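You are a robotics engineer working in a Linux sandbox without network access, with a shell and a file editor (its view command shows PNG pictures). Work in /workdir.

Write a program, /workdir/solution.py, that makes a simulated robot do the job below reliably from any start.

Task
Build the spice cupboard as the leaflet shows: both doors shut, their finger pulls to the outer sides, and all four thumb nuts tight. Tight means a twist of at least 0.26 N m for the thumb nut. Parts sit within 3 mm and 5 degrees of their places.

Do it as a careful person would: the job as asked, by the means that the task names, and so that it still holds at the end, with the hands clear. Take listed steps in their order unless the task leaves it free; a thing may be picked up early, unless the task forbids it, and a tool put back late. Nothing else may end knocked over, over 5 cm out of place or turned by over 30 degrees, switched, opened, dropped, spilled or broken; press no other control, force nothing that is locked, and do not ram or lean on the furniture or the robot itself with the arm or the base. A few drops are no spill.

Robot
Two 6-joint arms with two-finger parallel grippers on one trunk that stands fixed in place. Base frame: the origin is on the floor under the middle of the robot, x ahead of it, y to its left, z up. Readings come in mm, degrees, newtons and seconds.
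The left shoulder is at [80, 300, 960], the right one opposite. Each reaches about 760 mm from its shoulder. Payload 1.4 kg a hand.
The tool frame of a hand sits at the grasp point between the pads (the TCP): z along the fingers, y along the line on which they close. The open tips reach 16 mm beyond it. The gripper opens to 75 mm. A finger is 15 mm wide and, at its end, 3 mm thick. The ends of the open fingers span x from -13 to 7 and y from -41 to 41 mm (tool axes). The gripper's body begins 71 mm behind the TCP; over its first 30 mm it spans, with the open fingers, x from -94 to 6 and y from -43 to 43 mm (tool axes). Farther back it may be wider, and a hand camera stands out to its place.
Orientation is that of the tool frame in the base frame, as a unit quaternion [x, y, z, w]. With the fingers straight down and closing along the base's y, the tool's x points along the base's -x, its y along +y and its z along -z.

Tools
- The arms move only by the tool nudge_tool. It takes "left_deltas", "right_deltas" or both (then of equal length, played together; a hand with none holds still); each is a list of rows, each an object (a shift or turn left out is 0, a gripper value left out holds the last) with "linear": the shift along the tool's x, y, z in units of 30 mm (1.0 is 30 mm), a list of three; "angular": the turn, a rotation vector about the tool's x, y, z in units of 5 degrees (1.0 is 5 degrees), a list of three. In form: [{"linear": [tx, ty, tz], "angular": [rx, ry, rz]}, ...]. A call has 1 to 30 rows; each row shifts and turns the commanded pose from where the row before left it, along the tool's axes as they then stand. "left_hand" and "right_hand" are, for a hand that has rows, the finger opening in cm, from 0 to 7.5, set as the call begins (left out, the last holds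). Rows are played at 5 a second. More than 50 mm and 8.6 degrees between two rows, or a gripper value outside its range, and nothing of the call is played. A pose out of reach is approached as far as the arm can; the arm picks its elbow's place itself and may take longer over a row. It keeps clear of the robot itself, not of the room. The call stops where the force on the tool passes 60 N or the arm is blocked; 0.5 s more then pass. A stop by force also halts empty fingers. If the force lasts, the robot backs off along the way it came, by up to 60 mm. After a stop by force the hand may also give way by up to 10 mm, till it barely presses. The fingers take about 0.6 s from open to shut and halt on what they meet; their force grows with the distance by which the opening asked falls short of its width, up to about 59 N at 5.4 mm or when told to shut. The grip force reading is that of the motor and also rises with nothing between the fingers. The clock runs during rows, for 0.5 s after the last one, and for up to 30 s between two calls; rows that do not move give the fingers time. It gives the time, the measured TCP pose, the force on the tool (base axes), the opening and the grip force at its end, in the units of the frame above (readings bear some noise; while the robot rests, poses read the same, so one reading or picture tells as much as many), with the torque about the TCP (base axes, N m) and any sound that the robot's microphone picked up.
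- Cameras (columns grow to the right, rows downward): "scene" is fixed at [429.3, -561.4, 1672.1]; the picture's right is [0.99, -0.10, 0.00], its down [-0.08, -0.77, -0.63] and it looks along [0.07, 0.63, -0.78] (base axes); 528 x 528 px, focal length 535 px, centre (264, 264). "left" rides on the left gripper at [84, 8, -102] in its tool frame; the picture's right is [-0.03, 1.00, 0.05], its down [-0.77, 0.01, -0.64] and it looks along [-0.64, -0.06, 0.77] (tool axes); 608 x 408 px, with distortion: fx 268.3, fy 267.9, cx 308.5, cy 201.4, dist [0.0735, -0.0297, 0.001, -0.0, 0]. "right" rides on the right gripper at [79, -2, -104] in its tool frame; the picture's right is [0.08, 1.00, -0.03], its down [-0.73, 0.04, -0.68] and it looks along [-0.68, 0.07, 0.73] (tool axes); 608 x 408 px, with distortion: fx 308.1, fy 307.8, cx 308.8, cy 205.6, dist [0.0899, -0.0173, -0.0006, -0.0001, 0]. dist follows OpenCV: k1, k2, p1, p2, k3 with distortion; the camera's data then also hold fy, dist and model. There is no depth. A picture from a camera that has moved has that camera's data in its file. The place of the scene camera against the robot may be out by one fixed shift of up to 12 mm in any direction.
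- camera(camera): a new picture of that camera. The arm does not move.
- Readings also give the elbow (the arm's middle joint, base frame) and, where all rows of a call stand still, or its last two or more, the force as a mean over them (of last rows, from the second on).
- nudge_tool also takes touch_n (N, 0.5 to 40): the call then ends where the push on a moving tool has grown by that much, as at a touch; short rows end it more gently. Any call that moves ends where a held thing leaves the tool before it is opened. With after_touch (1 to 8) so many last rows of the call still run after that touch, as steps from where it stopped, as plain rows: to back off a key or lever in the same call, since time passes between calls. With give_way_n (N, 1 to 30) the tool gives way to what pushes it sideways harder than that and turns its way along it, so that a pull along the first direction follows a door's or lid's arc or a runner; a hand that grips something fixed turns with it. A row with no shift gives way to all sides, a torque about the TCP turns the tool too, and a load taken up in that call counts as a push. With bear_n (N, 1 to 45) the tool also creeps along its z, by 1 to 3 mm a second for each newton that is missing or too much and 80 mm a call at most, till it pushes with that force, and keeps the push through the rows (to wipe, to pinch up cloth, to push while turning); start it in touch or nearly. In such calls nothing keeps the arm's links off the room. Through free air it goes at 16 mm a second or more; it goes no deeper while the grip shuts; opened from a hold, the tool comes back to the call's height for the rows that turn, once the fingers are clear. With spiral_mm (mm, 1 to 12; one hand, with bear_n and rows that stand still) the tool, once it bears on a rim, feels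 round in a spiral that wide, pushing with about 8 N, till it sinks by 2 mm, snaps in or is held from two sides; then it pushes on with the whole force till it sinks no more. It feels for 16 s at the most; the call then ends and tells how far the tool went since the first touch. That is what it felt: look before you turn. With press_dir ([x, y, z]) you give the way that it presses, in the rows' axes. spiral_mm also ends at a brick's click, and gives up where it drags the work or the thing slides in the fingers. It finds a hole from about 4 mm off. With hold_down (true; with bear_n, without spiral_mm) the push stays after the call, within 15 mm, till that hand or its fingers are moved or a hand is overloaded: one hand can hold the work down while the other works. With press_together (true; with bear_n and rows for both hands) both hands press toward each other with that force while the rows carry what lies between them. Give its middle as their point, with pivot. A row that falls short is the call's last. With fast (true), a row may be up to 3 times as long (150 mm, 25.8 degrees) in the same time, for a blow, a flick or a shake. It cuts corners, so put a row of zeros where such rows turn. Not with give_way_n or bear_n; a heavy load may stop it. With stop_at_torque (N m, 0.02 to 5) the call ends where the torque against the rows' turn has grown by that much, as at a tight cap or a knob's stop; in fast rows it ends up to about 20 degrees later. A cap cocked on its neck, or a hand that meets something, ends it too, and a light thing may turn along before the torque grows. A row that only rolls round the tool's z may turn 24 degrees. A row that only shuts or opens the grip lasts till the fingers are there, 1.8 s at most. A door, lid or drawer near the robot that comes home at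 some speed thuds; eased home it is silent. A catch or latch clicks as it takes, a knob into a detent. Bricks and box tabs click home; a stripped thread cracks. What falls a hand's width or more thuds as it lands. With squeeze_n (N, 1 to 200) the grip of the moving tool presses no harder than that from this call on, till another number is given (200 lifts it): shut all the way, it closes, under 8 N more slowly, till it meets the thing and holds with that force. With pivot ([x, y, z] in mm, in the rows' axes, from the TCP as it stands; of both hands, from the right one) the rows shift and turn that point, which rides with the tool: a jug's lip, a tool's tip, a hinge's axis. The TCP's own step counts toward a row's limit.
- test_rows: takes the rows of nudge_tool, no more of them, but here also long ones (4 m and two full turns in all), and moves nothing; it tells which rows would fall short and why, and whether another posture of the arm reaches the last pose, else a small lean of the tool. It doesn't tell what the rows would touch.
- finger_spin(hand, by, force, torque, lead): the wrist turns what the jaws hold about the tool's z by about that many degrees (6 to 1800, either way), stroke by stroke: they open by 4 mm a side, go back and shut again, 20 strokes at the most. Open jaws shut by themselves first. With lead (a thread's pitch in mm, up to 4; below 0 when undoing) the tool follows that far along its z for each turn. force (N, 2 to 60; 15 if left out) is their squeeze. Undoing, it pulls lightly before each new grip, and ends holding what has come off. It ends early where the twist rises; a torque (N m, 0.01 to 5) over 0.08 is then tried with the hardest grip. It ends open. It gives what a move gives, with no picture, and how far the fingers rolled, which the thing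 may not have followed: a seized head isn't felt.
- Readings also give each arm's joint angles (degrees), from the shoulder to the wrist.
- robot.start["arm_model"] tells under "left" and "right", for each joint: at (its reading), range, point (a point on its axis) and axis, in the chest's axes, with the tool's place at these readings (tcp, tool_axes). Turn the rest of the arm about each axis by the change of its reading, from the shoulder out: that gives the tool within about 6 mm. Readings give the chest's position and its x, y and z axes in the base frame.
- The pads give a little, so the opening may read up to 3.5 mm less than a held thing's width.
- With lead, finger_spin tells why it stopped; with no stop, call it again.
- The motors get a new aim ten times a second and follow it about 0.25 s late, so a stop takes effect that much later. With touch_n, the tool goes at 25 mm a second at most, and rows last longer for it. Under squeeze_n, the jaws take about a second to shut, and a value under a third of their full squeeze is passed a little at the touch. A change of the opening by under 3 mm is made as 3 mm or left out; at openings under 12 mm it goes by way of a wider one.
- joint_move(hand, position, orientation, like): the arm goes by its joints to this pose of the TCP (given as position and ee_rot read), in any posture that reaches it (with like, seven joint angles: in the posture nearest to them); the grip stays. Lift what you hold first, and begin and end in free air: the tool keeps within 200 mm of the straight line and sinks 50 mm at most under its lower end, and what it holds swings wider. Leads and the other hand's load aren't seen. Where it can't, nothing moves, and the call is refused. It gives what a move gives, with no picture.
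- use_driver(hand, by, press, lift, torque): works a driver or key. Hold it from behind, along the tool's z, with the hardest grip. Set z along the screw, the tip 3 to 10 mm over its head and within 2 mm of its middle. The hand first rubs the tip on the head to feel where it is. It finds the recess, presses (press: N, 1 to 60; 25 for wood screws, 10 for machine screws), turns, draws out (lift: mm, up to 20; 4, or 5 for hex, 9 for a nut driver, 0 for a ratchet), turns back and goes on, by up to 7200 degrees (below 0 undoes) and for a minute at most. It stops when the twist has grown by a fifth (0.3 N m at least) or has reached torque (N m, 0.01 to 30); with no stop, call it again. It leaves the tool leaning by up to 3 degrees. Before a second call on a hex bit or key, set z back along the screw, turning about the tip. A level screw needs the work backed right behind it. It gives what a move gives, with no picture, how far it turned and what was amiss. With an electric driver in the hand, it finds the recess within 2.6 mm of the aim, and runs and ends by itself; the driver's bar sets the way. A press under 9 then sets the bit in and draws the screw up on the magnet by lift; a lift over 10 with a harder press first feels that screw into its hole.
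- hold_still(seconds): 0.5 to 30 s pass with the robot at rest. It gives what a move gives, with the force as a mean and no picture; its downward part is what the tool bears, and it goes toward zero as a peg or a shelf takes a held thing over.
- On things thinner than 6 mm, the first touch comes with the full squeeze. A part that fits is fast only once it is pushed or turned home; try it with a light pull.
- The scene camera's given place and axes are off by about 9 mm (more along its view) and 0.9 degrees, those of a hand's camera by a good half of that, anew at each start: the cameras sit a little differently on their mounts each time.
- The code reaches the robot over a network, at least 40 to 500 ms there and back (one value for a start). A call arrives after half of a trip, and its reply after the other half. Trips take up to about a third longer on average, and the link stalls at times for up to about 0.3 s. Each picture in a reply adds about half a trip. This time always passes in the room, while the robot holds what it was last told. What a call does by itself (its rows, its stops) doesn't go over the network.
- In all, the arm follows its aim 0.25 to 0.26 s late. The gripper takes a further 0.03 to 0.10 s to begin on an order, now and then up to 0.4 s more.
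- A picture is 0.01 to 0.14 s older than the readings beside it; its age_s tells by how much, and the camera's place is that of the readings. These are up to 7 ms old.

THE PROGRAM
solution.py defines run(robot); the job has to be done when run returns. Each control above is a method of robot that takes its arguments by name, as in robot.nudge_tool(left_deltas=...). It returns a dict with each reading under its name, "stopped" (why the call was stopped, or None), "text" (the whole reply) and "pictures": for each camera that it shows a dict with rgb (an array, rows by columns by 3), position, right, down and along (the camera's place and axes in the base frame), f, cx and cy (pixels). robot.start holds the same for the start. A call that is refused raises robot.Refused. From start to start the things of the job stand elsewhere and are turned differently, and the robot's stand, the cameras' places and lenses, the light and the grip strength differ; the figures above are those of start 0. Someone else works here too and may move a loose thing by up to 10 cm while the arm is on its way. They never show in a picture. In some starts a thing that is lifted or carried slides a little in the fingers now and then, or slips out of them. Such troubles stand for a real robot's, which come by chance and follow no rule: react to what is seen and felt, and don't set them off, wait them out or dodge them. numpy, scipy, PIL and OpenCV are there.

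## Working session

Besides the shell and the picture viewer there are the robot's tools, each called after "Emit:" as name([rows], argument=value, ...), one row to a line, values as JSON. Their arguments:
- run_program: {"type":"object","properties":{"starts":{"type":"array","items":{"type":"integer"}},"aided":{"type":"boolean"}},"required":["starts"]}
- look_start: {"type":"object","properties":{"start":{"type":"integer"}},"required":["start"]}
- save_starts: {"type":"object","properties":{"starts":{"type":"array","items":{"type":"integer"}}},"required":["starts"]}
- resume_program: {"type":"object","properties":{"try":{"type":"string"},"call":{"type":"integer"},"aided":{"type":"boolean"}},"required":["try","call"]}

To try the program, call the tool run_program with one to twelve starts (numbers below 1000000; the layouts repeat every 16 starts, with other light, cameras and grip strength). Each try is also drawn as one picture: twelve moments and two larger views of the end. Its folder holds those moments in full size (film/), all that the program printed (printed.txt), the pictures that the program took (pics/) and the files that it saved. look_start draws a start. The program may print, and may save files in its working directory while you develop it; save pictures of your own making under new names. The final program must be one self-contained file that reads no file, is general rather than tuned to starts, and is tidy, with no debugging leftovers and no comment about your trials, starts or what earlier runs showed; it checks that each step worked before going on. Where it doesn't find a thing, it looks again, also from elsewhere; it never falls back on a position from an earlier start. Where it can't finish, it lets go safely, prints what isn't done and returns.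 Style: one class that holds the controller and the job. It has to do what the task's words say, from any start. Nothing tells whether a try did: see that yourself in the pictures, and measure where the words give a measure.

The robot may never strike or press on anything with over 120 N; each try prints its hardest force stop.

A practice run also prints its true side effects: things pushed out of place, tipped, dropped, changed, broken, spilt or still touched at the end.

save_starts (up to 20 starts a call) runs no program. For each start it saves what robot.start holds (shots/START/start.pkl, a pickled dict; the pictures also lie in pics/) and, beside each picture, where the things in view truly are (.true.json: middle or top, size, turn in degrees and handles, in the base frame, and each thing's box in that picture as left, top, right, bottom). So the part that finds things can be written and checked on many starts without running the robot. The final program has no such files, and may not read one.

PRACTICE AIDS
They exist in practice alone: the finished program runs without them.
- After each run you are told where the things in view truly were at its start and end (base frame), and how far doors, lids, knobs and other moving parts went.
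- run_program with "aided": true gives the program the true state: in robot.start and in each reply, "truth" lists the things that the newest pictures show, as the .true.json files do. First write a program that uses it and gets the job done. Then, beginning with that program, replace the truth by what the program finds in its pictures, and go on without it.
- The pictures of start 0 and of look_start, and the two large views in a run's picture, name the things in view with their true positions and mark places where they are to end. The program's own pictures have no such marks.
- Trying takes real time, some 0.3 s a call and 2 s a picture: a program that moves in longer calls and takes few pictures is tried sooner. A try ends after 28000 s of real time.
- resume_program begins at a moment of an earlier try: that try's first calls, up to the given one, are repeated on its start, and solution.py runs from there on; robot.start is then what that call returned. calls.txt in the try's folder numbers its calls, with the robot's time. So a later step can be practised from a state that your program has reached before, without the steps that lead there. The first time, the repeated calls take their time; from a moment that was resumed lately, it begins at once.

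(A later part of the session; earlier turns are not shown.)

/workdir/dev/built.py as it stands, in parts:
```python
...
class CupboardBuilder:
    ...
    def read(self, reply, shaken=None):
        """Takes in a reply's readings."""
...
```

```bash
cd /workdir && cat src/30_motion* src/40_plan*
```

```text
    # ------------------------------------------------------------ keeping clear

    def reach(self, hand, tools):
        """True joint angles for tool poses, and how far they are inside their ranges."""
        q = backward(hand, tools)
        return q, self.room(hand, q)

    def room(self, hand, q):
        room = np.array(joint_room(q) + 3 * DEG)
        near = room > 0
        room[near] = np.minimum(room[near], joint_room(q[near] - self.joint_error(hand, q[near]) * (1, 1, 0, 1, 1, 1)))
        return room

    def within_reach(self, hand, tool):
        """Joint angles for this pose, or for the nearest one toward the shoulder."""
        back = unit((shoulder(hand) - carry(tool, [(-CRANK, 0, -HAND)])[0]) * (1, 1, 0))
        q, room = self.reach(hand, shift(*np.outer(back, np.arange(0, 150, 3))) @ tool)
        return q[np.argmax(np.minimum(room, -2 * DEG) - np.arange(len(room)) * 0.4 * DEG)]

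    def blocks(self, body, pose=None):
        return [block(b * self.size_of(body), self.where(body) if pose is None else pose) for b in body.shape.bulk]

    def obstacles(self, *but):
        """All that stands still, as convex blocks."""
        found = [block(box((0, 1500), 1500, (-60, 0)), self.where("bench"))] + self.unseen
        found += [block(b, np.eye(4)) for b in TRUNK]
        for body in self.bodies + self.racks:
            if not any(body is b for b in but) and not any(body is arm.load for arm in self.arms.values()):
                found += self.blocks(body)
        return found

    def other_arm(self, hand):
        """The other arm with its load, as it stands and as it is about to stand."""
        other = self.arms[OTHER[hand]]
        found = self.blocks(other.load) if other.load else []
        for q in [self.joints(OTHER[hand]), *other.ahead]:
            found += self.arm_blocks(OTHER[hand], q, other.opening)
        return found

    def hand_beads(self, hand, opening):
        finger = FINGER_BEADS + (0, opening / 2, 0, 0)
        camera = np.c_[carry(self.lens_pose(hand), CAMERA_BEADS[:, :3]), CAMERA_BEADS[:, 3]]
        return np.r_[finger, finger * (1, -1, 1, 1), HAND_BEADS, camera]

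    def body_beads(self, body):
        return np.concatenate([beads(b * self.scale, 0.0, 14.0) for b in body.shape.bulk])

    @staticmethod
    def gap(balls, poses, obstacles, most=25.0):
        """For each pose of a set of balls, their least distance from the obstacles."""
        least = np.full(len(poses), most)
        for first in range(0, len(poses), 400):
            T = poses[first:first + 400].astype(np.float32)
            points = T[:, :3, :3] @ balls[:, :3].T.astype(np.float32) + T[:, :3, 3:]
            low, high, extra = points.min(2), points.max(2), most + balls[:, 3].max()
            for planes, tips in obstacles:
                start, end = tips.min(0) - extra, tips.max(0) + extra
                rows = np.flatnonzero(((high > start) & (low < end)).all(1) & (least[first:first + 400] > -15))
                if len(rows):
                    near = points[rows]
                    i, j = np.nonzero(((near > start[:, None]) & (near < end[:, None])).all(1))
                    np.minimum.at(least, first + rows[i], -depth_in(planes[None], near[i, :, j]) - balls[j, 3])
        return least

    def clearance(self, hand, q, opening, obstacles, load=None, most=25.0):
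        """For each row of joint angles, how far the arm and its load stay from the obstacles."""
        frames = links(hand, q)
        least = self.gap(self.hand_beads(hand, opening), frames[6], obstacles, most)
        for j, balls in ARM_BEADS:
            least = np.minimum(least, self.gap(balls, frames[j], obstacles, most))
        own = [block(b, np.eye(4)) for j, b in ARM_BOXES]
        least = np.minimum(least, self.gap(self.hand_beads(hand, opening), inverse(frames[1]) @ frames[6], own[:1], most))
        if load:
            poses = frames[6] @ inverse(self.where(hand)) @ self.where(load)
            balls = self.body_beads(load)
            least = np.minimum(least, self.gap(balls, poses, obstacles, most))
            for (j, _), limb in zip(ARM_BOXES, own):
                least = np.minimum(least, self.gap(balls[::3], inverse(frames[j]) @ poses, [limb], most))
        return least

    def route(self, hand, goal, opening):
        """Joint waypoints that lead clear of everything to the goal, from two random trees; None if there are none."""
        ends, load = np.array([self.joints(hand), goal]), self.arms[hand].load
        obstacles = self.obstacles() + self.other_arm(hand)
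        tight = np.minimum(self.clearance(hand, ends, opening, obstacles, load), 17) - 3

        def advance(a, b):
            """The end of the free stretch from a toward b."""
            path = np.linspace(a, b, 2 + int(effort(a, b) / 12))
            for first in range(1, len(path), 16):
                q = path[first:first + 16]
                wanted = np.minimum(17, (tight + 0.08 * effort(q[:, None], ends)).min(1))
                shut = np.flatnonzero(self.clearance(hand, q, opening, obstacles, load, 17.0).clip(-15) < wanted)
                if len(shut):
                    return path[max(0, first + shut[0] - 2)]
            return b

        def grow(tree, target):
            chain = tree[np.argmin(effort(np.array([c[-1] for c in tree]), target))]
            q = advance(chain[-1], target)
            if q is target or effort(q, chain[-1]) > 5:
                tree.append(chain + [q])
            return q is target

        trees = [[q] for q in ends[:, None].tolist()]
        if grow(trees[0], ends[1]):
            return [goal]
        for k in range(500):
            end, wide = k % 2, min(1.0, 0.2 + k / 100)
            if k % 6 < 2:
                target = backward(hand, shift(*self.rng.uniform((-70, -50, 30), (20, 50, 160))) @ forward(hand, ends[end]))
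            else:
                target = ends[end] + self.rng.uniform(0, 0.8, 2) @ (np.array([ends[1 - end], UPRIGHT]) - ends[end])
                target += wide * self.rng.normal(0, (20, 20, 25, 30, 25, 35)) * DEG
            grow(trees[end], np.clip(target, JOINT_LOW + JOINT_SPARE, JOINT_HIGH - JOINT_SPARE))
            if grow(trees[1 - end], np.array(trees[end][-1][-1])):
                way = np.array(trees[0][-1] + trees[1][-1][-2::-1])
                for shares in self.rng.uniform(-0.3, 1.3, (25, 2, 1)).clip(0, 1):
                    legs = np.sort(self.rng.choice(len(way) - 1, 2, replace=False))
                    a, b = way[legs] + shares * (way[legs + 1] - way[legs])
                    if advance(a, b) is b:
                        way = np.r_[way[:legs[0] + 1], [a, b], way[legs[1] + 1:]]
                return way[1:][effort(way[1:], way[:-1]) > 0.01]
        return None

    # ------------------------------------------------------------ moving

    def drive(self, hand, path, stride=40.0, opening=None, rest=0, tremble=0.0, shake=False, **options):
        """Follows true joint angles. A tremble on the way and a fading shake at the end undo the joints' friction."""
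        arm = self.arms[hand]
        poses, last = [arm.command], backward(hand, arm.command)
        aims = self.as_read(hand, np.maximum(np.reshape(path, (-1, 6)), JOINT_LOW - JOINT_SPARE))
        aims += tremble * np.outer((-1) ** np.arange(len(aims), 0, -1), SHAKE[0])
        for aim in np.clip(aims, JOINT_LOW - JOINT_SPARE * (1, 1, 1.4, 0.9, 1, 0.7), JOINT_HIGH + 0.7 * JOINT_SPARE):
            for n in itertools.count(1):
                T = np.r_[poses[-1:], forward(hand, np.linspace(last, aim, n + 1)[1:])]
                steps = inverse(T[:-1]) @ T[1:]
                turned = Rotation.from_matrix(steps[:, :3, :3]).magnitude().max()
                if np.linalg.norm(steps[:, :3, 3], axis=1).max() < stride and turned < 8.3 * DEG or n > 200:
                    break
            poses += list(T[1:])
            last = aim
        poses += list(forward(hand, last + SHAKE)) if shake else poses[-1:] * rest
        if opening is not None:
            options[hand + "_hand"] = float(np.clip(opening, 0, 75)) / 10
        for first in range(0, len(poses) - 1, 30):
            part = poses[first:first + 31]
            steps = [six_of(inverse(a) @ b) for a, b in zip(part, part[1:])]
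            rows = [{"linear": (s[:3] / 30).tolist(), "angular": (s[3:] / (5 * DEG)).tolist()} for s in steps]
            self.read(self.robot.nudge_tool(**{hand + "_deltas": rows}, **options), hand if shake else None)
            arm.command = part[-1]
            self.check_loads()
            if self.reply["stopped"] or any("out of reach" in key for key in self.reply):
                self.anchor(hand)
                return False
        return True

    def check_loads(self):
        for hand, arm in self.arms.items():
            if arm.load and arm.opening < 0.7:
                part, arm.load = arm.load, None
                self.anchor(hand)
                self.attach(part, "bench", inverse(self.where("bench")) @ self.where(part), np.ones(6))
                self.miss(part, "has slipped out of the fingers")

    def anchor(self, hand, share=1.0):
        """Counts the next move from where the arm has got to."""
        arm = self.arms[hand]
        arm.command = arm.command @ motion(share * six_of(inverse(arm.command) @ forward(hand, arm.q)))

    def travel(self, hand, goal, opening=None, insist=True):
        """Takes an arm to these joint angles, around whatever is in the way; if need be, the other arm leaves."""
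        widest = max(self.arms[hand].opening, opening or 0)
        for _ in range(3):
            self.anchor(hand)
            way = self.route(hand, goal, widest)
            if way is None:
                if not insist:
                    return False
                self.park(OTHER[hand], False)
            elif self.drive(hand, way, opening=opening) or effort(self.joints(hand), goal) < 20:
                self.anchor(hand)
                return True
        raise RuntimeError(f"there is no way for the {hand} arm")

    def glide(self, hand, tools, stride=12.0, **options):
        """Moves the tool in straight lines through these poses."""
        path, T = [], self.where(hand)
        for goal in tools:
            six = six_of(inverse(T) @ goal)
            n = 1 + int(max(np.linalg.norm(six[:3]) / (0.8 * stride), np.linalg.norm(six[3:]) / (6 * DEG)))
            path += [T @ motion(six * (k + 1) / n) for k in range(n)]
            T = goal
        return self.drive(hand, backward(hand, np.array(path)), max(stride, 12.0), **options)

    def grip(self, hand, opening, rest=1, **options):
        self.drive(hand, [], opening=opening, rest=rest, **options)

    def settle(self, hand, goal, what=None, points=((0, 0, 10),), within=0.6, tries=5):
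        """Corrects the arm till these points of the tool, or of what it holds, are at the goal."""
        for left in range(tries, -1, -1):
            T = self.where(what or hand)
            miss = np.linalg.norm((carry(goal, points) - carry(T, points)) * (1, 1, 0.6), axis=1).max()
            if miss < within or not left:
                return miss
            self.glide(hand, [goal @ inverse(T) @ self.where(hand)], shake=True)
            self.anchor(hand, 1.0 if miss > 5 else 0.6)


    # ------------------------------------------------------------ planning

    @staticmethod
    def twins(part):
        """The turns that leave a part the same."""
        n = SYMMETRY.get(part.kind, 1)
        return turn(2, np.arange(n) * 2 * np.pi / n)

    def grasps(self, part):
        """All ways to hold a part, and which pairs of them let the left hand pass it to the right."""
        if part.kind not in self.holds:
            twins = self.twins(part)
            holds = HOLDS[part.kind] * len(twins)
            g = self.holds[part.kind] = Record(**{key: np.array([h[key] for h in holds]) for key in holds[0]})
            g.foot = twins.repeat(len(holds) // len(twins), 0) @ self.sized(g.foot)
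            g.tools, g.width, g.depth = g.foot @ g.rest, g.width * self.scale, g.depth * self.scale
            g.pairs = self.passable(part, "left", g.tools, g.width)
        return self.holds[part.kind]

    def strain(self, hand, tools, openings, obstacles, slack=0.0):
        """A cost for each row of tool poses that grows near joint limits and obstacles; infinite beyond."""
        q, room = self.reach(hand, tools)
        room = room.min(1) + slack * DEG
        gap = np.where(room > 0, 5.0, -1.0)
        for k, opening in itertools.product(range(tools.shape[1]), np.unique(openings)):
            rows = np.flatnonzero((gap > 0) & (openings == opening))
            gap[rows] = np.minimum(gap[rows], slack + self.clearance(hand, q[rows, k], opening, obstacles, most=5.0))
        return np.where(gap > 0, (1 - room / (12 * DEG)).clip(0) + 0.8 * (1 - gap / 5) + 0.5 * q[:, 0, 0] ** 4, np.inf)

    @staticmethod
    def leans(limit):
        return sorted(spread(limit, 6) * DEG, key=abs)

    def leaning(self, part, k, lean):
        """For grasps with leaning fingers: the tool's pose, its opening, and how much of the edge it gets."""
        g, side = self.grasps(part), np.copysign(1, lean)
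        near = 6 * max(0, 1 - abs(lean) / (45 * DEG))
        opening = g.width[k] * np.cos(lean) + g.depth[k] * abs(np.sin(lean)) + near + 6
        slanted = shift(side * g.width[k] / 2, 0, 0) @ turn(1, lean) @ shift(side * (near - opening / 2), 0, 0)
        return (self.where(part) @ g.foot[k] @ slanted @ g.rest[k], opening,
                g.depth[k] * np.cos(lean) - g.width[k] * abs(np.sin(lean)))

    def picks(self, hand, part, wanted):
        """For each wanted grasp: the cost of taking the part with it, and how far the fingers must lean."""
        g, obstacles = self.grasps(part), self.obstacles(part.kind == "track" and part)
        cost, leans = np.full(len(wanted), np.inf), np.zeros(len(wanted))
        for lean in self.leans(g.leans.max()):
            rows = np.flatnonzero(wanted & (cost > 12 * lean ** 2) & (np.abs(np.clip(lean, *g.leans.T * DEG) - lean) < DEG))
            tools, openings, bite = self.leaning(part, rows, lean)
            tools = shift(0, 0, min(2.0, 7 * abs(lean))) @ tools
            way = np.stack([tools, tools @ shift(0, 0, -20), tools @ shift(0, 0, -45), shift(0, 0, 26) @ tools], 1)
            new = self.strain(hand, way, openings, obstacles) + 12 * lean ** 2 + 15 / bite - 15 / g.depth[rows]
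            better = new < cost[rows]
            cost[rows[better]], leans[rows[better]] = new[better], lean
        return cost, leans

    def raised(self, part, place, height, lean=0.0):
        """The part's pose so far over its place, leaning about the edge that is then the lowest."""
        edge = self.sized(shift(part.shape.bounds[int(lean > 0), 0], 0, 0))
        centred = shift(-edge[0, 3] * (1 - np.cos(lean)) * (part.kind != "shelf"), 0, height)
        return self.where(self.base) @ self.sized(place) @ centred @ edge @ turn(1, lean) @ inverse(edge)

    def placings(self, hand, part, place, tools, widths, slack=0.0):
        """For each grasp: the cost of fitting the part with it, the lean, and the height of letting go."""
        fit = FITS[part.kind]
        entry = (fit.entry - place[2, 3]) * self.scale
        heights = np.r_[entry + 8, np.linspace(entry - 8, 0, 2 + int(entry / 14))]
        cost, leans, ends = np.full(len(tools), np.inf), np.zeros(len(tools)), np.zeros(len(tools))
        obstacles = self.obstacles(part)
        stations = shift(0, (0, -DOOR_AJAR)[:1 + (part.kind == "door")], 0)
        for lean in self.leans(fit.lean):
            rows, worst = np.flatnonzero(cost > abs(lean) * fit.lean_cost), np.zeros(len(cost))
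            for height in heights[:2 if lean and "plank" in part.kind else None]:
                way = self.raised(part, place, height, lean) @ stations @ tools[rows, None]
                worst[rows] = np.maximum(worst[rows], self.strain(hand, way, widths[rows] + 7, obstacles, slack))
                rows = rows[worst[rows] < np.inf]
                if height < entry and height <= fit.slide * self.scale + 0.5:
                    new = worst[rows] + abs(lean) * fit.lean_cost + height / 25 + (height / 70) ** 2
                    better = new < cost[rows]
                    cost[rows[better]], leans[rows[better]], ends[rows[better]] = new[better], lean, height
        return cost, leans, ends

    def prospects(self, part, place):
        """For each hand and grasp, the cost of getting the part to its place, passing it on where that helps."""
        g, onward = self.grasps(part), {}
        for hand in SIDE:
            cost = np.full(len(g.cost), np.inf)
            cost[g.fits] = self.placings(hand, part, place, g.tools[g.fits], g.width[g.fits])[0]
            onward[hand] = g.cost + np.resize(cost.reshape(len(self.twins(part)), -1).min(0), len(cost))
        for hand, pairs in 3 * [("left", g.pairs), ("right", g.pairs.T)]:
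            onward[hand] = np.minimum(onward[hand], np.where(pairs, onward[OTHER[hand]], np.inf).min(1) + PASS_COST + g.cost / 2)
        return onward

    def best_pick(self, parts, onward):
        options = []
        for hand, part in itertools.product(SIDE, parts):
            picking, leans = self.picks(hand, part, onward[hand] < np.inf)
            x, y, _ = self.middle(part)
            total = picking + onward[hand] + abs(y) / 1000 - x / 50 * (part.kind == "long plank")
            options.append(Record(cost=total.min(), hand=hand, part=part, k=total.argmin(), lean=leans[total.argmin()]))
        return min(options, key=lambda option: option.cost)

    def best_fit(self, hand, place):
        """How a hand best fits its load, held as it is."""
        part, twins = self.arms[hand].load, self.twins(self.arms[hand].load)
        cost, leans, ends = self.placings(hand, part, place, twins @ self.held(hand), np.full(len(twins), self.arms[hand].opening), 1.5)
        k = cost.argmin()
        return Record(cost=cost[k], twin=twins[k], lean=leans[k], end=ends[k])

    def held(self, hand):
        """The tool's pose as seen from its load."""
        return inverse(self.where(self.arms[hand].load)) @ self.where(hand)

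    def meeting_poses(self, part, count):
        """Poses of a part in the free air between the arms."""
        x, y, z, yaw, axis, tilt = self.rng.uniform((300, -110, 960, -np.pi, -np.pi, 0), (470, 110, 1140, np.pi, np.pi, 1.5), (count, 6)).T
        return shift(x, y, z) @ turn(2, axis) @ turn(1, tilt) @ turn(2, yaw) @ self.sized(shift(*-part.shape.middle))

    def passable(self, part, giver, tools, widths):
        """For each of the giver's grasps, those with which the other hand can take the part over."""
        g, poses = self.holds[part.kind], self.meeting_poses(part, 1500)
        able = [np.array([joint_room(backward(hand, poses @ tool)) > 10 * DEG for tool in choice], np.float32)
                for hand, choice in ((giver, tools), (OTHER[giver], g.tools))]
        good = able[0] @ able[1].T > 3
        for width in np.unique(g.width):
            balls = self.hand_beads(OTHER[giver], width + 12)
            good &= (g.width != width) | (self.gap(balls, g.tools, self.blocks(part, np.eye(4)), 1.0) > 0)
            for row, tool, own in zip(good, tools, widths):
                k = np.flatnonzero(row & (g.width == width))
                row[k] = self.gap(balls, inverse(tool) @ g.tools[k], self.hand_blocks(giver, np.eye(4), own + 10), 6.0) > 5
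        return good

    def meeting(self, giver, k):
        """The giver's joint angles for passing its load into this grasp, or None."""
        taker, part = OTHER[giver], self.arms[giver].load
        g, poses, obstacles = self.grasps(part), self.meeting_poses(part, 12000), self.obstacles()
        backs = shift(0, 0, (0, -25, -60))
        giving, room = self.reach(giver, poses[:, None] @ self.held(giver) @ backs)
        taking, other_room = self.reach(taker, poses[:, None] @ g.tools[k] @ backs)
        room = np.minimum(room, other_room).min(1)
        cost = effort(giving[:, 0], self.joints(giver)) / 1500 - room.clip(None, 16 * DEG) / (8 * DEG) - poses[:, 2, 2]
        opening = self.arms[giver].opening + 10
        for i in sorted(np.flatnonzero(room > 2 * DEG), key=cost.item)[:60]:
            if (self.clearance(giver, giving[i], opening, obstacles, part).min() > 15
                    and self.clearance(taker, taking[i], g.width[k] + 12, obstacles).min() > 15
                    and self.clearance(taker, taking[i], g.width[k] + 12, self.arm_blocks(giver, giving[i, 0], opening)).min() > 3):
                return giving[i, 0]
        return None
```

```bash
cd /workdir && cat src/50_job* solution.py
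```

```text
    # ------------------------------------------------------------ handling

    def make_way(self, hand, tools):
        """Announces where a hand will go, and has the other arm leave if it is too near."""
        for arm in self.arms.values():
            arm.ahead = []
        ahead = np.array([self.within_reach(hand, tool) for tool in tools])
        if self.clearance(hand, ahead, 40, self.other_arm(hand), self.arms[hand].load, 40.0).min() < 35:
            self.park(OTHER[hand])
        self.arms[hand].ahead = list(ahead)

    def lowest(self, part):
        return min(tips[:, 2].min() for _, tips in self.blocks(part))

    def take(self, hand, part, k, lean=0.0):
        """Shuts the fingers on a part that rests somewhere or that the other hand holds."""
        arm, g = self.arms[hand], self.grasps(part)
        _, opening, bite = self.leaning(part, k, lean)

        def tool(back):
            return self.leaning(part, k, lean)[0] @ shift(0, 0, -back)

        self.travel(hand, self.within_reach(hand, tool(70)), opening)
        if not self.look(hand, part):
            self.miss(part, "is not seen where it should be")
        for back, within in ((32, 1.5), (0, 1.5)):
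            self.settle(hand, shift(0, 0, 5 * abs(lean)) @ tool(back), within=within, tries=3)
            self.look(hand, part)
        self.settle(hand, tool(0), within=1.0, tries=3)
        off = six_of(inverse(self.where(hand)) @ tool(0)) * (1, 0, 1, 0, 1, 0)
        if abs(lean) > 10 * DEG:
            self.glide(hand, [shift(0, 0, -12 * abs(lean)) @ tool(0)], shake=True)
        self.grip(hand, 0, rest=3, squeeze_n=200)
        self.say('gripped', arm.opening, g.width[k], off)
        if not max(0.7, g.width[k] - 4) < arm.opening < g.width[k] + 3 + 12 * abs(lean):
            self.let_go(hand, opening)
            self.miss(part, "did not come between the fingers")
        self.attach(part, hand, shift(0, 0, 0.7 * (g.depth[k] - bite)) @ motion(off) @ inverse(g.tools[k]), np.zeros(6))
        self.doubt(part, np.array((1, 0.3, 1, 0.7, 1.5, 0.7)) * (1 + 4 * abs(lean)))
        arm.load, arm.firm, self.arms[OTHER[hand]].load = part, g.fits[k], None

    def miss(self, part, what):
        """Gives up a step, and marks a loose part to be looked for."""
        if not part.placed and not any(arm.load is part for arm in self.arms.values()):
            self.strays.append(part)
        raise RuntimeError(f"the {part.kind} {what}")

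    def check_hold(self, hand):
        """Sees how the load sits in the fingers."""
        self.doubt(self.arms[hand].load, SLIP)
        return self.look(hand, self.arms[hand].load)

    def let_go(self, hand, opening):
        """Opens the fingers and draws them off by the clearest straight way."""
        self.arms[hand].load = None
        self.grip(hand, opening, rest=2)
        T, slants = self.where(hand), spread(80, 10) * DEG
        steps = np.linspace(6, 60, 10)
        tools = T @ shift(np.outer(np.sin(slants), steps), 0, -np.outer(np.cos(slants), steps))
        q, room = self.reach(hand, tools)
        gap = self.clearance(hand, q.reshape(-1, 6), opening, self.obstacles() + self.other_arm(hand)).reshape(room.shape)
        merit = gap.clip(None, 2).sum(1) + 0.3 * gap[:, -1] + room.clip(None, 0).sum(1) / DEG - np.abs(slants)
        self.drive(hand, q[merit.argmax()])
        self.arms[hand].ahead = []

    def lift(self, hand, rise):
        T = self.where(hand)
        self.drive(hand, [self.within_reach(hand, shift(0, 0, z) @ T) for z in np.linspace(0, rise, 2 + int(rise / 7))])

    def pick(self, plan):
        hand, part = plan.hand, plan.part
        self.make_way(hand, self.leaning(part, plan.k, plan.lean)[0] @ shift(0, 0, (-70, 0)))
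        self.doubt(part, (2, 2, 0.5, 0.5, 0.5, 1))
        rested = self.lowest(part)
        self.take(hand, part, plan.k, plan.lean)
        self.lift(hand, 34 + max(0, rested - self.lowest(part)))
        self.check_hold(hand)

    def hand_over(self, giver, costs):
        """Passes a load into the other hand, by the cheapest grasp for which the arms can meet."""
        part, opening = self.arms[giver].load, self.arms[giver].opening + 10
        for k in sorted(np.flatnonzero(costs < np.inf), key=costs.item)[:20]:
            q = self.meeting(giver, k)
            if q is not None:
                self.make_way(giver, [forward(giver, q)])
                self.travel(giver, q)
                self.arms[giver].ahead = []
                self.check_hold(giver)
                self.say('PASS', k, costs[k])
                self.take(OTHER[giver], part, k)
                self.let_go(giver, opening)
                self.check_hold(OTHER[giver])
                return
        raise RuntimeError(f"the {part.kind} cannot be passed to the other hand")

    def feel(self, hand, goal, radius):
        """Presses the load toward a pose while it circles and turns a little, so that it finds its way in."""
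        part, held = self.arms[hand].load, self.held(hand)
        lever = max(35.0, np.abs(FITS[part.kind].points).max())
        t, phase = np.linspace(0, 1, 46), self.rng.uniform(0, 2 * np.pi, 2)
        r = radius * np.minimum(t / 0.7, 1) * np.minimum((1 - t) / 0.1, 1)
        poses = goal @ shift(r * np.cos(20 * t + phase[0]), r * np.sin(20 * t + phase[0]), 0)
        poses = poses @ turn(2, r / lever * np.sin(31 * t + phase[1]))
        self.drive(hand, backward(hand, poses @ held), tremble=0.7, shake=True)

    def fit(self, hand, place, way):
        """Brings the load over its place, feels it in, lowers it and lets go."""
        arm, part, other = self.arms[hand], self.arms[hand].load, OTHER[hand]
        entry, points = (FITS[part.kind].entry - place[2, 3]) * self.scale, FITS[part.kind].points * self.scale
        door = part.kind == "door"
        self.attach(part, hand, inverse(way.twin @ self.held(hand)), (0.3, 0.3, 0.3, 0.4, 0.4, 0.4))

        def pose(height):
            return self.raised(part, place, height, way.lean) @ shift(0, -DOOR_AJAR * door, 0)

        def tool(height):
            return pose(height) @ self.held(hand)

        def height():
            return (carry(self.where(part), points) - carry(pose(0), points))[:, 2].max()

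        above = tool((ROD_TOP - place[2, 3]) * self.scale + 24)
        above = shift(*-45 * self.where(self.base)[:3, 0]) @ tool(entry + 12) if door else above
        self.make_way(hand, [above, tool(entry), tool((entry + way.end) / 2), tool(way.end), tool(way.end) @ shift(0, 0, -60)])
        self.travel(hand, self.within_reach(hand, above))
        self.check_hold(hand)
        self.settle(hand, pose(entry + 8), part, points, within=2.0, tries=3)
        self.watch(other, part, points)
        self.checkpoint('over')
        for attempt in range(8):
            if attempt % 2 == 0:
                self.watch(other, part, points)
            aside = motion(self.rng.normal(0, 0.25 * attempt, 6) * (1, 1, 0, 0, 0, 0.005))
            self.settle(hand, pose(entry + 3.5) @ aside, part, points, within=1.5, tries=2)
            self.look(hand, part)
            self.look(other, part)
            self.settle(hand, pose(entry + 3.5) @ aside, part, points, within=0.9, tries=4)
            self.report(hand, part, place, 'hover')
            self.glide(hand, [pose(entry - 9) @ aside @ self.held(hand)], stride=2.5, tremble=0.5, shake=True)
            for radius in (2.0, 3.5):
                self.say('DEPTH', entry - height())
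                if height() > entry - 4.5:
                    self.feel(hand, pose(entry - 9), radius)
            self.check_hold(hand)
            self.look(other, part)
            self.report(hand, part, place, 'ENTRY %d %.1f' % (attempt, entry - height()))
            if height() < entry - 4:
                break
            self.glide(hand, [tool(entry + 7)])
        else:
            self.lift(hand, 35)
            raise RuntimeError(f"the {part.kind} does not go in")
        home = way.end == 0
        self.glide(hand, [tool(way.end - 5 * home)], stride=7, tremble=0.5, shake=True)
        for radius in (2.0, 3.0, 4.0):
            self.say('HEIGHT', height(), way.end)
            if height() > way.end + (1.2 if home else 5):
                self.feel(hand, pose(way.end - 3 * radius * home), radius)
        if door:
            inward = shift(*self.where(self.base)[:3, 0] * -0.6 * (place[0, 3] + ROD_X))
            self.glide(hand, [inward @ pose(-1) @ shift(0, DOOR_AJAR + 6, 0) @ self.held(hand)], stride=2, tremble=0.6, shake=True)
        self.report(hand, part, place, 'down')
        self.glide(hand, [self.where(hand)])
        part.placed = True
        self.attach(part, self.base, self.sized(place), (0.4, 0.4 + 4 * door, 3 + way.end / 2, 0.7, 0.7 + door, 1))
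        self.let_go(hand, arm.opening + 8)

    def misfit(self, part, place, hand):
        """How far a fitted part is seen to be from its place."""
        points = FITS[part.kind].points * self.scale
        seen = self.look(OTHER[hand], part) | self.look(hand, part)
        for observer in (hand, OTHER[hand]):
            terms = self.offset_terms(part, points)
            if not seen or np.diag(terms @ self.P @ terms.T).max() > 0.6 ** 2:
                seen |= self.watch(observer, part, points + UP * part.shape.bounds[1] * 0.7)
        self.report(hand, part, place, 'SEAT %s' % seen)
        off = carry(self.where(part), points) - carry(self.raised(part, place, 0), points)
        return np.linalg.norm(off, axis=1).max() if seen else np.inf

    def mount(self, kind, place):
        """Gets one part of this kind to its place."""
        parts = [arm.load for arm in self.arms.values() if arm.load] or self.spares(kind)
        onward = self.prospects(parts[0], place)
        if not any(arm.load for arm in self.arms.values()):
            plan = self.best_pick(parts, onward)
            self.say('PLAN', kind, plan.hand, plan.cost, plan.k, plan.lean / DEG)
            if plan.cost == np.inf:
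                self.miss(plan.part, "is out of reach")
            self.pick(plan)
        for passes in range(6):
            hand, arm = next(item for item in self.arms.items() if item[1].load)
            part, way = arm.load, self.best_fit(hand, place)
            costs = np.where(self.passable(part, hand, [self.held(hand)], [arm.opening])[0], onward[OTHER[hand]], np.inf)
            self.say('WAY', hand, way.cost, way.lean / DEG, way.end, costs.min())
            if way.cost < np.inf and way.cost + 20 * (not arm.firm) < costs.min() + PASS_COST + passes / 2:
                self.fit(hand, place, way)
                self.say('MISFIT', kind, self.misfit(part, place, hand))
                return part
            self.hand_over(hand, costs)
        raise RuntimeError(f"the {kind} cannot be held so that it fits")

    # ------------------------------------------------------------ screwing

    def stroke(self, seat):
        """The hand and the tool poses for the longest clockwise stroke about a nut's seat."""
        nut, options = self.holds["nut"], []
        around = shift(*seat) @ turn(2, -np.arange(0, 720, 7.5) * DEG)
        obstacles = self.obstacles(*(b for b in self.bodies if b.kind == "nut" and np.linalg.norm(self.middle(b) - seat) < 25))
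        for hand, k in itertools.product(SIDE, range(len(HOLDS["nut"]))):
            tools = around @ nut.tools[k]
            free = self.strain(hand, tools[:, None], np.full(len(tools), nut.width[k] + 10), obstacles, -0.7) < np.inf
            for first, end in np.flatnonzero(np.diff(np.r_[0, free, 0])).reshape(-1, 2):
                spare = max(0, end - first - 25) // 2
                options.append((min(end - first, 25) / (1 + nut.cost[k]), hand, tools[first + spare:end - spare]))
        if max((len(option[2]) for option in options), default=0) < 3:
            raise RuntimeError("there is no room to turn a nut")
        return max(options, key=lambda option: option[0])[1:]

    def screw(self, nut, place):
        seat = carry(self.where(self.base), [np.r_[place[:2, 3], POST_TOP + BOARD + 2 * (place[0, 3] > 0)] * self.scale])[0]
        hand, tools = self.stroke(seat + 1.5 * UP)
        arm, opening = self.arms[hand], self.holds["nut"].width[0] + 10
        sweep = 7.5 * (len(tools) - 1)
        self.say('SCREW', hand, sweep, np.arccos(-tools[0][2, 2]) / DEG)
        self.make_way(hand, np.r_[tools[::3], tools[-1:], tools[:1] @ shift(0, 0, -50)])
        self.travel(hand, self.within_reach(hand, tools[0] @ shift(0, 0, -45)), opening)
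        self.look(hand, nut)
        self.settle(hand, tools[0] @ shift(0, 0, -22), within=1.5, tries=2)
        self.settle(hand, tools[0], within=1.0, tries=3)
        turns = (self.where(nut)[2, 3] - seat[2]) + 0.5
        for _ in range(5):
            for _ in range(int(np.ceil(turns * 360 / sweep))):
                self.grip(hand, 0, squeeze_n=12)
                self.drive(hand, backward(hand, shift(0, 0, -2) @ tools))
                self.say('STROKE', arm.opening, self.reply[hand + "_ft_torque"], self.reply[hand + "_ft_force"], six_of(inverse(tools[-1]) @ self.where(hand)) / [1, 1, 1, DEG, DEG, DEG])
                self.grip(hand, opening)
                self.drive(hand, backward(hand, tools[::-1]))
                self.settle(hand, tools[0], within=3.5, tries=1)
            self.doubt(nut, (0, 0, 3, 0, 0, 0))
            self.look(hand, nut)
            self.say('NUT over seat', self.where(nut)[2, 3] - seat[2], self.truth('nut'))
            self.grip(hand, 0, rest=2, squeeze_n=200)
            start, twist = self.where(hand), []
            for angle in np.arange(2, min(sweep, 50), 2) * DEG:
                self.glide(hand, [shift(*seat) @ turn(2, -angle) @ shift(*-seat) @ start])
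                twist.append(self.reply[hand + "_ft_torque"][2])
                self.say('TWIST', angle / DEG, heading(self.where(hand) @ inverse(start)) / DEG, self.reply[hand + "_ft_torque"], self.reply[hand + "_ft_force"])
                if twist[-1] > self.target:
                    break
            self.glide(hand, [self.where(hand)])
            if twist[-1] > self.target:
                self.let_go(hand, opening)
                return
            self.grip(hand, opening)
            self.glide(hand, [tools[0]])
            turns = 1
        self.let_go(hand, opening)
        raise RuntimeError("a nut does not get tight")

    # ------------------------------------------------------------ the job

    def spares(self, kind):
        """The loose parts of a kind; looks for one if none is known."""
        return [body for body in self.bodies if body.kind == kind and not body.placed] or [self.search_for(kind)]

    def step(self, kind, place):
        """One step of the leaflet, tried again where something goes wrong."""
        for left in range(3, -1, -1):
            try:
                while self.strays:
                    self.refind(self.strays.pop())
                part = self.mount(kind, place)
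                break
            except RuntimeError as trouble:
                self.say('TROUBLE', trouble)
                if not left:
                    raise
        if kind == "nut":
            self.checkpoint('nut on')
            self.screw(part, place)
import sys;sys.path.insert(0,'/workdir/dev')
from hooks import *
def job(c):
    n=int(os.getcwd().split('start')[-1].split('_')[0])%16
    c.target={14:.6,13:1.0,12:3}.get(n,.6)
    if not hasattr(c,'i'):c.survey();c.i=0;c.checkpoint('survey',24);c.memory=8
    while c.i<len(STEPS):
        kind,place=STEPS[c.i];c.say('STEP',c.i,kind);c.step(kind,place);c.i+=1
        goal=carry(c.where(c.base)@c.sized(place),[SHAPES[kind].middle*c.scale])[0]
        t=sorted(c.truth(kind),key=lambda t:np.linalg.norm(t[0]-goal))[:1]
        c.say('TRUTH',kind,*[(p-goal,y,ti) for p,y,ti in t]);c.checkpoint('done',4)
    for h in SIDE:c.park(h)
def run(robot):harness(robot,job)
```

```bash
cd /workdir && cat dev/hooks.py dev/ed.py dev/off.py; cat t37.py t45.py t24.py sm.py st.sh par.sh
```

```text
"""dev harness: logging, checkpoints, snapshots"""
import sys;sys.path.insert(0,'/workdir/dev')
from off import *
import traceback,zlib
class Link:
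    def __init__(s,robot,n=0):s.r,s.n,s.start,s.Refused=robot,n,robot.start,robot.Refused;s.truth=None
    def __getattr__(s,name):
        def call(**k):
            s.n+=1;r=getattr(s.r,name)(**k)
            if r.get('truth'):s.truth=r['truth']
            if name!='camera':
                ex=[l for l in r['text'].split('\n') if l and not l.startswith(('left_','right_','time_s','chest','left joints','right joints','truth'))]
                if ex or r['stopped']:print('  !',s.n,r['stopped'],ex)
            return r
        return call
class Dev(CupboardBuilder):
    def say(s,*a):print('[%d %.0fs cpu%.0f]'%(s.robot.n,s.reply['time_s'],time.process_time()),*a)
    def accept(s,fit):
        g=super().accept(fit);s.__dict__.setdefault('fits',[]).append('%.2f/%d%s'%(fit.quality,fit.extent,'' if g else 'X'));return g
    def look(s,camera,focus=None):
        s.fits=[];g=super().look(camera,focus);s.say('look',camera,focus.kind if focus else '',*s.fits)
        s.dump(f's{s.robot.n:04d}.pkl',1);return g
    def note(s,k,a,b,T):s.say('locate',k,'%.2f/%.2f'%(a,b),T[:3,3].round())
    def report(s,hand,part,place,tag=''):
        s.say('REPORT',tag,part.kind,six_of(inverse(s.where(s.base)@s.sized(place))@s.where(part))/[1,1,1,DEG,DEG,DEG],'F',s.reply[hand+'_ft_force'],'open',s.arms[hand].opening)
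    def settle(s,hand,goal,what=None,points=((0,0,10),),within=.6,tries=5):
        s.trace=[];s.aim=(goal,what or hand,points);m=super().settle(hand,goal,what,points,within,tries);s.say('settle',*s.trace,'-> %.2f'%m);s.aim=None;return m
    def glide(s,*a,**k):
        if getattr(s,'aim',None):g,w,p=s.aim;s.trace.append((carry(s.where(w),p)-carry(g,p)).mean(0).round(1))
        return super().glide(*a,**k)
    def watch(s,hand,part,points):
        def sd():T=s.offset_terms(part,points);return np.sqrt(np.diag(T@s.P@T.T))[:3]
        def at():return carry(inverse(s.where(s.base))@s.where(part),points)
        a,p=sd(),at();g=super().watch(hand,part,points);s.say('watch',a,sd(),'moved',*(at()-p)[:2]);return g
    def dump(s,name,nv):
        def slim(v):return Record(**{**vars(v),'rgb':cv2.imencode('.png',v.rgb.astype(np.uint8))[1],'distance':None,'colours':None})
        d={k:v for k,v in vars(s).items() if k!='robot'}
        d['views']=[slim(v) for v in s.views[-nv:]];d['lenses']={k:slim(v) for k,v in s.lenses.items()} if nv>1 else {}
        d['reply']={k:v for k,v in s.reply.items() if k!='pictures'};d['n']=s.robot.n;d['truth']=s.robot.truth
        class P(pickle.Pickler):
            def persistent_id(_,o):return IDS.get(id(o))
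        import io;b=io.BytesIO();P(b).dump(d);open(name,'wb').write(zlib.compress(b.getvalue(),1))
    def checkpoint(s,tag,nv=2):s.dump(f'c{s.robot.n:04d}.pkl',nv);s.say('CHECKPOINT',tag)
    def truth(s,name):
        return [(t['centre'],t.get('yaw'),t.get('tilt')) for t in s.robot.truth or [] if KIND.get(t['name'],t['name'])==name]
IDS={id(v):k for k,v in SHAPES.items()}
def load(name,robot=None,cls=None):
    import io
    class U(pickle.Unpickler):
        def persistent_load(_,k):return SHAPES[k]
    d=U(io.BytesIO(zlib.decompress(open(name,'rb').read()))).load()
    c=object.__new__(cls or Dev);vars(c).update(d);c.robot=Link(robot or Record(start=None,Refused=KeyError),d['n']);c.robot.truth=vars(c).pop('truth')
    def fat(v):
        G=v.given;w=c.prepare(v.camera,dict(rgb=cv2.imdecode(v.rgb,1),f=v.focal[0],fy=v.focal[1],cx=v.centre[0]+.5,cy=v.centre[1]+.5,dist=v.lens,position=G[:3,3],right=G[:3,0],down=G[:3,1],along=G[:3,2]));w.arms=v.arms;return w
    c.views=[fat(v) for v in c.views];c.lenses={k:fat(v) for k,v in c.lenses.items()}
    return c
def harness(robot,job,*resume):
    out=sys.stdout;sys.stdout=open('log.txt','w',buffering=1)
    if robot.start['time_s']>1:
        cs=[load(glob.glob('/workdir/runs/'+r.replace('_','_start').replace(':','*/c')+'.pkl')[0],robot) for r in resume]
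        d=[abs(c.reply['time_s']-robot.start['time_s'])+sum(np.abs(np.subtract(c.reply[h+'_position'],robot.start[h+'_position'])).sum() for h in SIDE) for c in cs]
        c=cs[np.argmin(d)];del cs;print('RESUME',resume[np.argmin(d)],min(d));c.read(robot.start)
    else:c=Dev(Link(robot))
    try:job(c)
    except Exception:traceback.print_exc(file=sys.stdout);c.checkpoint('crash')
    c.say('END');sys.stdout=out
import glob
def sub(a,b,count=1):
    hits=[(p,open(p).read()) for p in sorted(glob.glob('/workdir/src/*.py'))]
    n=sum(s.count(a) for p,s in hits)
    assert n==count,(n,a)
    for p,s in hits:
        if a in s:open(p,'w').write(s.replace(a,b))
def put(name,text):
    """replace a method (text may be empty)"""
    import re
    for p in sorted(glob.glob('/workdir/src/*.py')):
        s=open(p).read();m=re.search(r'(    @\w+\n)?    def %s\(.*?(?=\n    def |\n    @|\n    # ---|\n\ndef |\Z)'%name,s,re.S)
        if m:
            open(p,'w').write(s[:m.start()]+(text.strip('\n')+'\n'+s[m.end():] if text else s[m.end()+1:]));return
    raise KeyError(name)
import os;os.environ.setdefault('OPENBLAS_NUM_THREADS','1')
import glob,pickle,time,sys,types
import numpy as np,cv2
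cv2.setNumThreads(1)
np.set_printoptions(precision=2,suppress=True,linewidth=200)
_s=''.join(open(f).read() for f in sorted(glob.glob('/workdir/src/*.py')))
if not os.path.exists('/workdir/dev/built.py') or open('/workdir/dev/built.py').read()!=_s:
    open(f'/workdir/dev/built{os.getpid()}','w').write(_s);os.replace(f'/workdir/dev/built{os.getpid()}','/workdir/dev/built.py')
sys.path.insert(0,'/workdir/dev');sys.dont_write_bytecode=True
import built
from built import *
KIND={'short plank':'short plank','long plank':'long plank','double track':'track','notched shelf':'shelf','cabinet top':'top','sliding door':'door','corner post':'post','hanging rail':'rail','thumb nut':'nut'}
def draw(c,view,bodies=None,z=2,crop=None,gamma=1):
    im=cv2.resize(255*(view.rgb/255)**gamma,None,fx=z,fy=z,interpolation=cv2.INTER_CUBIC).clip(0,255).astype(np.uint8)
    sh=c.visible(view,bodies or c.bodies) if bodies!=[] else None
    if sh:
        e=c.outline(view,sh);off=c.measure(view,e,.8)[0]
        for p,s,o in zip(e.pixels,e.span,off):
            a,b=[tuple(int(v) for v in ((p+k*s*.45+.5)*z-.5)*16) for k in(-1,1)]
            cv2.line(im,a,b,(0,255,0) if abs(o)<.8 else (255,0,0),1,cv2.LINE_AA,4)
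    if view.camera!='scene':im=np.ascontiguousarray(im[::-1,::-1])
    if crop:x,y,w=crop;im=im[int(max(0,y-w//2)*z):int((y+w//2)*z),int(max(0,x-w//2)*z):int((x+w//2)*z)]
    return im
def save(ims,name='/workdir/v/a.png',nc=2):
    h=max(i.shape[0] for i in ims);w=max(i.shape[1] for i in ims);nc=min(nc,len(ims))
    W=np.zeros((h*((len(ims)+nc-1)//nc),w*nc,3),np.uint8)
    for k,i in enumerate(ims):W[k//nc*h:k//nc*h+i.shape[0],k%nc*w:k%nc*w+i.shape[1]]=i
    cv2.imwrite(name,W[...,::-1])
def survey(n):
    run=glob.glob(f'/workdir/runs/00[89]_start{48+n}')[0]
    return pickle.load(open(run+'/start.pkl','rb')),[pickle.load(open(f,'rb')) for f in sorted(glob.glob(f'{run}/p0*.pkl'))]
import sys;sys.path.insert(0,'dev')
from fake import *
from t24 import world
for n in map(int,sys.argv[1:]):
    c=faked(world(n));c.strays=[];c.target=.5;t=time.process_time();log=[];c.say=lambda *a:log.append(a)
    for a in c.arms.values():a.firm=False
    try:
        for i,(kind,place) in enumerate(STEPS):c.step(kind,place)
    except RuntimeError as e:print('FAIL',i,kind,e)
    print(n,'cpu %.0f sim %.0f calls %d looks %d'%(time.process_time()-t,c.reply['time_s'],c.robot.n,c.looks),[str(a[1]) for a in log if a[0]=='TROUBLE'],sum(a[0]=='PASS' for a in log),[(a[1][0],a[2],round(a[3])) for a in log if a[0]=='SCREW'],flush=True)
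import sys;sys.path.insert(0,'dev')
from t24 import *
def upto(n,i):
    c=world(n)
    for kind,place in STEPS[:i]:
        part=max([b for b in c.bodies if b.kind==kind and not b.placed],key=lambda b:c.middle(b)[0]);part.placed=True;c.attach(part,c.base,c.sized(place),[.1]*6)
    return c
if __name__=='__main__':
  for n,i in ((3,7),(7,15),(8,7)):
    c=upto(n,i);part=[b for b in c.bodies if b.kind==STEPS[i][0]][0];g=c.grasps(part);print(n,c.middle(part),c.bench);ob=c.obstacles(part.kind=='track' and part)
    for lean in np.array([-48,-42,-36,12,18,24,36,42,48,54])*DEG:
        rows=np.flatnonzero((g.leans[:,0]<=lean/DEG+1)&(lean/DEG-13<=g.leans[:,1]))
        if not len(rows):continue
        T,op,bite=c.leaning(part,rows,lean);T=shift(0,0,2)@T
        q,room=c.reach('left',np.stack([T,T@shift(0,0,-45),shift(0,0,26)@T],1));k=room.min(1).argmax()
        if room.min(1).max()>-10*DEG:print(round(lean/DEG),k,room[k]/DEG,q[k,0]/DEG,c.joint_error('left',q[k,0])/DEG,c.clearance('left',q[k],op[k],ob))
  c=upto(0,17);part=[b for b in c.bodies if b.kind=='nut' and not b.placed][0];g=c.grasps(part);n=len(HOLDS['nut'])
  for h in SIDE:
    print(h,c.placings(h,part,STEPS[17][1],g.tools,g.width)[0].reshape(-1,n).min(0));print(c.picks(h,part,g.cost>=0)[0].reshape(-1,n).min(0))
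  print(g.pairs.reshape(24,n,24,n).any((0,2)).astype(int))
"""planner feasibility over all layouts"""
import sys;sys.path.insert(0,'dev')
from hooks import *
TR=pickle.load(open('v/truths.pkl','rb'))
def world(n):
    c=load(f'v/w{n}.pkl');c.holds={};c.views=c.views[-1:]
    c.bodies=[b for b in c.bodies if b.kind!='track']
    for t in TR[n]:
        if t['name']=='double track':c.bodies.append(c.new_body('track',shift(*t['centre'][:2],0)@turn(2,(t['yaw']+90)*DEG),[1]*6))
    nuts=[b for b in c.bodies if b.kind=='nut']
    for i in range(4-len(nuts)):c.bodies.append(c.new_body('nut',nuts[0].pose,[1]*6))
    return c
def chain(c,p,place,on):
    hand,k,g=p.hand,p.k,c.grasps(p.part);s=hand[0]+('%+.0f'%(p.lean/DEG) if p.lean else '');tw=c.twins(p.part)
    for _ in range(6):
        cost,lean,end=c.placings(hand,p.part,place,tw@g.tools[k],np.full(len(tw),g.width[k]));j=cost.argmin()
        if g.fits[k] and cost[j]+g.cost[k]<on[hand][k]+.01:return s+'='*int(g.width[k]>50)+(' L%.0f'%(lean[j]/DEG) if lean[j] else '')+(' d%.0f'%end[j] if end[j] else '')
        P=g.pairs;k=np.where((P if hand=='left' else P.T)[k],on[OTHER[hand]],np.inf).argmin();hand=OTHER[hand];s+=hand[0]
if __name__=='__main__':
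  only=[a for a in sys.argv[1:] if not a.isdigit()]
  for n in [int(a) for a in sys.argv[1:] if a.isdigit()]:
    c=world(n);out=[];t=time.time()
    for kind,place in STEPS:
        parts=[b for b in c.bodies if b.kind==kind and not b.placed];part=max(parts,key=lambda b:c.middle(b)[0])
        if not only or kind[:3] in only:
            on=c.prospects(part,place);p=c.best_pick(parts,on);part=p.part
            if p.cost<np.inf:out.append('%s:%s'%(kind[:3],chain(c,p,place,on)))
            else:
                g=c.grasps(part);out.append(kind[:3].upper()+':X('+''.join(h[0] for h in SIDE if any(np.isfinite(c.picks(h,b,g.cost>=0)[0]).any() for b in parts))+'>'+''.join(h[0] for h in SIDE if np.isfinite(c.placings(h,p.part,place,g.tools[g.fits],g.width[g.fits])[0]).any())+')')
        part.placed=True;c.attach(part,c.base,c.sized(place),[.1]*6)
    print(n,'%.0fs'%(time.time()-t),'|'.join(out),flush=True)
"""one line a step"""
import sys,glob,re
for a in sys.argv[1:]:
  for d in sorted(glob.glob('runs/'+(a.replace('_','_start') if '_' in a else a+'_')+'*')):
    o=[]
    for l in open(d+'/log.txt'):
        w=l.split()
        if l.startswith('  !'):
            if w[2]!='None':o.append('!'+w[1]+':'+w[2])
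            continue
        if 'Error' in l and not l.startswith(' '):o.append('\n   '+l.strip()[:90]);continue
        if len(w)<4 or not l.startswith('['):continue
        n=w[0][1:];t=w[3]
        if t=='STEP':o.append('| %s%s@%s'%(w[4],w[5][:3],n))
        elif t=='PLAN':o.append(w[-4][0]+('%+.0f'%float(w[-1]) if float(w[-1]) else ''))
        elif t=='PASS':o.append('>')
        elif t=='TROUBLE':o.append('{%s %s}'%(n,' '.join(w[4:]).replace('the ','')[:34]))
        elif t=='REPORT' and w[4]=='ENTRY':o.append('e%.0f'%float(w[6]))
        elif t=='MISFIT':o.append('m%.1f'%float(w[-1]))
        elif t=='NOTE':o.append('<'+' '.join(w[4:])+'>')
        elif t=='TRUTH':
            m=re.search(r'\[([^\[\]]*)\]\)',l)
            if not m:o.append('T?')
            else:
                v=[round(float(x)) for x in m.group(1).split(',')]
                if max(map(abs,v))>3:o.append('T'+str(v).replace(' ',''))
        elif t=='END':o.append('END '+' '.join(w[:3]))
    print(d[5:],*o)
# st.sh RUN_start step [lines]
awk "/STEP $2 /,/STEP $(($2+1)) /" runs/${1/_/_start}*/log.txt | grep -v "stops so far" | sed 's/ cpu[0-9]*//; s/  */ /g' | uniq | cut -c1-150 | sed -n "${3:-1,400}p"
s=$1;shift
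(python $s "$@" 0 1 2 3 4 5 6 7 > v/o1 2>&1 &  python $s "$@" 8 9 10 11 12 13 14 15 > v/o2 2>&1; wait); cat v/o1 v/o2
```

```bash
cd /workdir && cp -r src src_v3 && cat > t46.py <<'E'
import glob,re
for d in sorted(glob.glob('runs/018_*')):
    L=open(d+'/log.txt').read().split('\n');o=[]
    for i,l in enumerate(L):
        if ' gripped ' in l:
            ls=[x.split() for x in L[max(0,i-9):i] if ' look ' in x][-3:]
            o.append(ls[-1][5][:3]+':'+','.join(x[-1].replace('0.','.') for x in ls))
    print(d[5:],*[x for x in o if 'X' in x or min(float(a.split('/')[0]) for a in x[4:].split(','))<.66],len(o))
E
python t46.py; cat t40.py dev/fake.py; df -h /workdir | tail -1; du -sh runs
```

```text
018_start65 tra:.62/1375,.60/1927,.56/2285 she:.84/1097,.64/1256,1.00/1254 top:.89/871,.82/812,.62/804 rai:.67/363,.54/416,.61/438 29
018_start69 sho:.79/326,.65/406,.50/461 tra:.65/411,.58/631,.65/795 sho:.70/235,.62/319,.60/324 rai:.78/787,.72/896,.61/937 26
018_start75 pos:.93/1011,.64/1557,.74/1864 pos:.73/836,.62/981,.65/1165 nut:.96/139,.89/157,.61/174 23
018_start76 sho:.62/400,.80/510,.98/578 rai:.57/774,.59/915,.77/986 nut:.75/119,.67/140,.61/165 24
018_start77 pos:.79/1390,.82/1636,.64/1964 sho:.83/465,.57/524,.69/657 sho:.60/428,.58/553,.74/719 23
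018_start78 pos:.88/245,.78/184,.00/0X tra:.92/3381,.80/3161,.60/3180 she:.98/1138,.12/1299X,.05/1330X she:.79/852,.51/1079,.86/1014 10
"""true in-hand position over time and the estimate's error"""
import sys;sys.path.insert(0,'dev')
from replay import *
def light(f):
    class U(pickle.Unpickler):
        def persistent_load(_,k):return SHAPES[k]
    d=U(io.BytesIO(zlib.decompress(open(f,'rb').read()))).load();c=object.__new__(Dev);t=d.pop('truth');vars(c).update(d);c.robot=Record(truth=t,n=d['n']);return c
if __name__=='__main__':
  for run in sys.argv[1:]:
    last={};o=[]
    for f in sorted(glob.glob(f'runs/{run.replace("_","_start")}*/s[01]*.pkl')):
        c=light(f)
        for h,a in c.arms.items():
            if not a.load:last.pop(h,None);continue
            m=c.middle(a.load);t=sorted(c.truth(a.load.kind),key=lambda t:np.linalg.norm(t[0]-m))[:1]
            if not t or np.linalg.norm(t[0][0]-m)>40:continue
            p=carry(inverse(c.where(h)),[t[0][0]])[0];e=carry(inverse(c.where(h)),[m])[0]-p
            if h in last and np.linalg.norm(p-last[h])>2.8:o.append('%d %s JUMP%s'%(c.n,a.load.kind[:5],(p-last[h]).round().astype(int)))
            if np.linalg.norm(e)>3.5 and a.load.kind!='top':o.append('%d %s e%s'%(c.n,a.load.kind[:5],e.round().astype(int)))
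            last[h]=p
    print(run,'; '.join(o).replace('  ',' '),flush=True)
"""kinematic stand-in for the robot, to catch slips in the code before a run"""
from hooks import *
class Fake:
    Refused=KeyError;start=None
    def __init__(s,c):
        s.c=c;s.t=0;s.T={h:forward(h,a.q) for h,a in c.arms.items()};s.g={h:a.opening for h,a in c.arms.items()};s.w=10;s.tq=0
        for h,a in c.arms.items():a.command=s.T[h]
    def nudge_tool(s,**k):
        r={'text':'','stopped':None};s.tq=(s.tq+.1)%1
        for h,sd in SIDE.items():
            for row in k.get(h+'_deltas',[]):
                assert np.linalg.norm(row['linear'])*30<50 and np.linalg.norm(row['angular'])*5<8.6,row
                s.T[h]=s.T[h]@motion(np.r_[np.array(row['linear'])*30,np.array(row['angular'])*5*DEG]);s.t+=.2
            if h+'_hand' in k:s.g[h]=k[h+'_hand']*10 or s.w
            q=backward(h,s.T[h])/DEG
            r.update({h+'_joint angles':[-sd*q[0],q[1],0,q[2],q[3],90+sd*q[4],sd*q[5]],h+'_position':s.T[h][:3,3].copy(),h+'_ee_rot':Rotation.from_matrix(s.T[h][:3,:3]).as_quat(),h+'_opening':s.g[h],h+'_ft_force':[0,0,0],h+'_ft_torque':[0,0,s.tq]})
        s.t+=.7;r['time_s']=s.t;return r
def faked(c):
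    f=Fake(c);c.robot=Link(f);c.dump=lambda *a:0;c.looks=0
    def look(*a):c.looks+=1;return True
    c.look=look;take=c.take
    def t(hand,part,k,*a):f.w=c.grasps(part).width[k]-.7;return take(hand,part,k,*a)
    c.take=t
    for v in c.views:v.place=np.eye(4)
    return c
/dev/vda        252G  8.7G   73G  11% /
4.7G	runs
```

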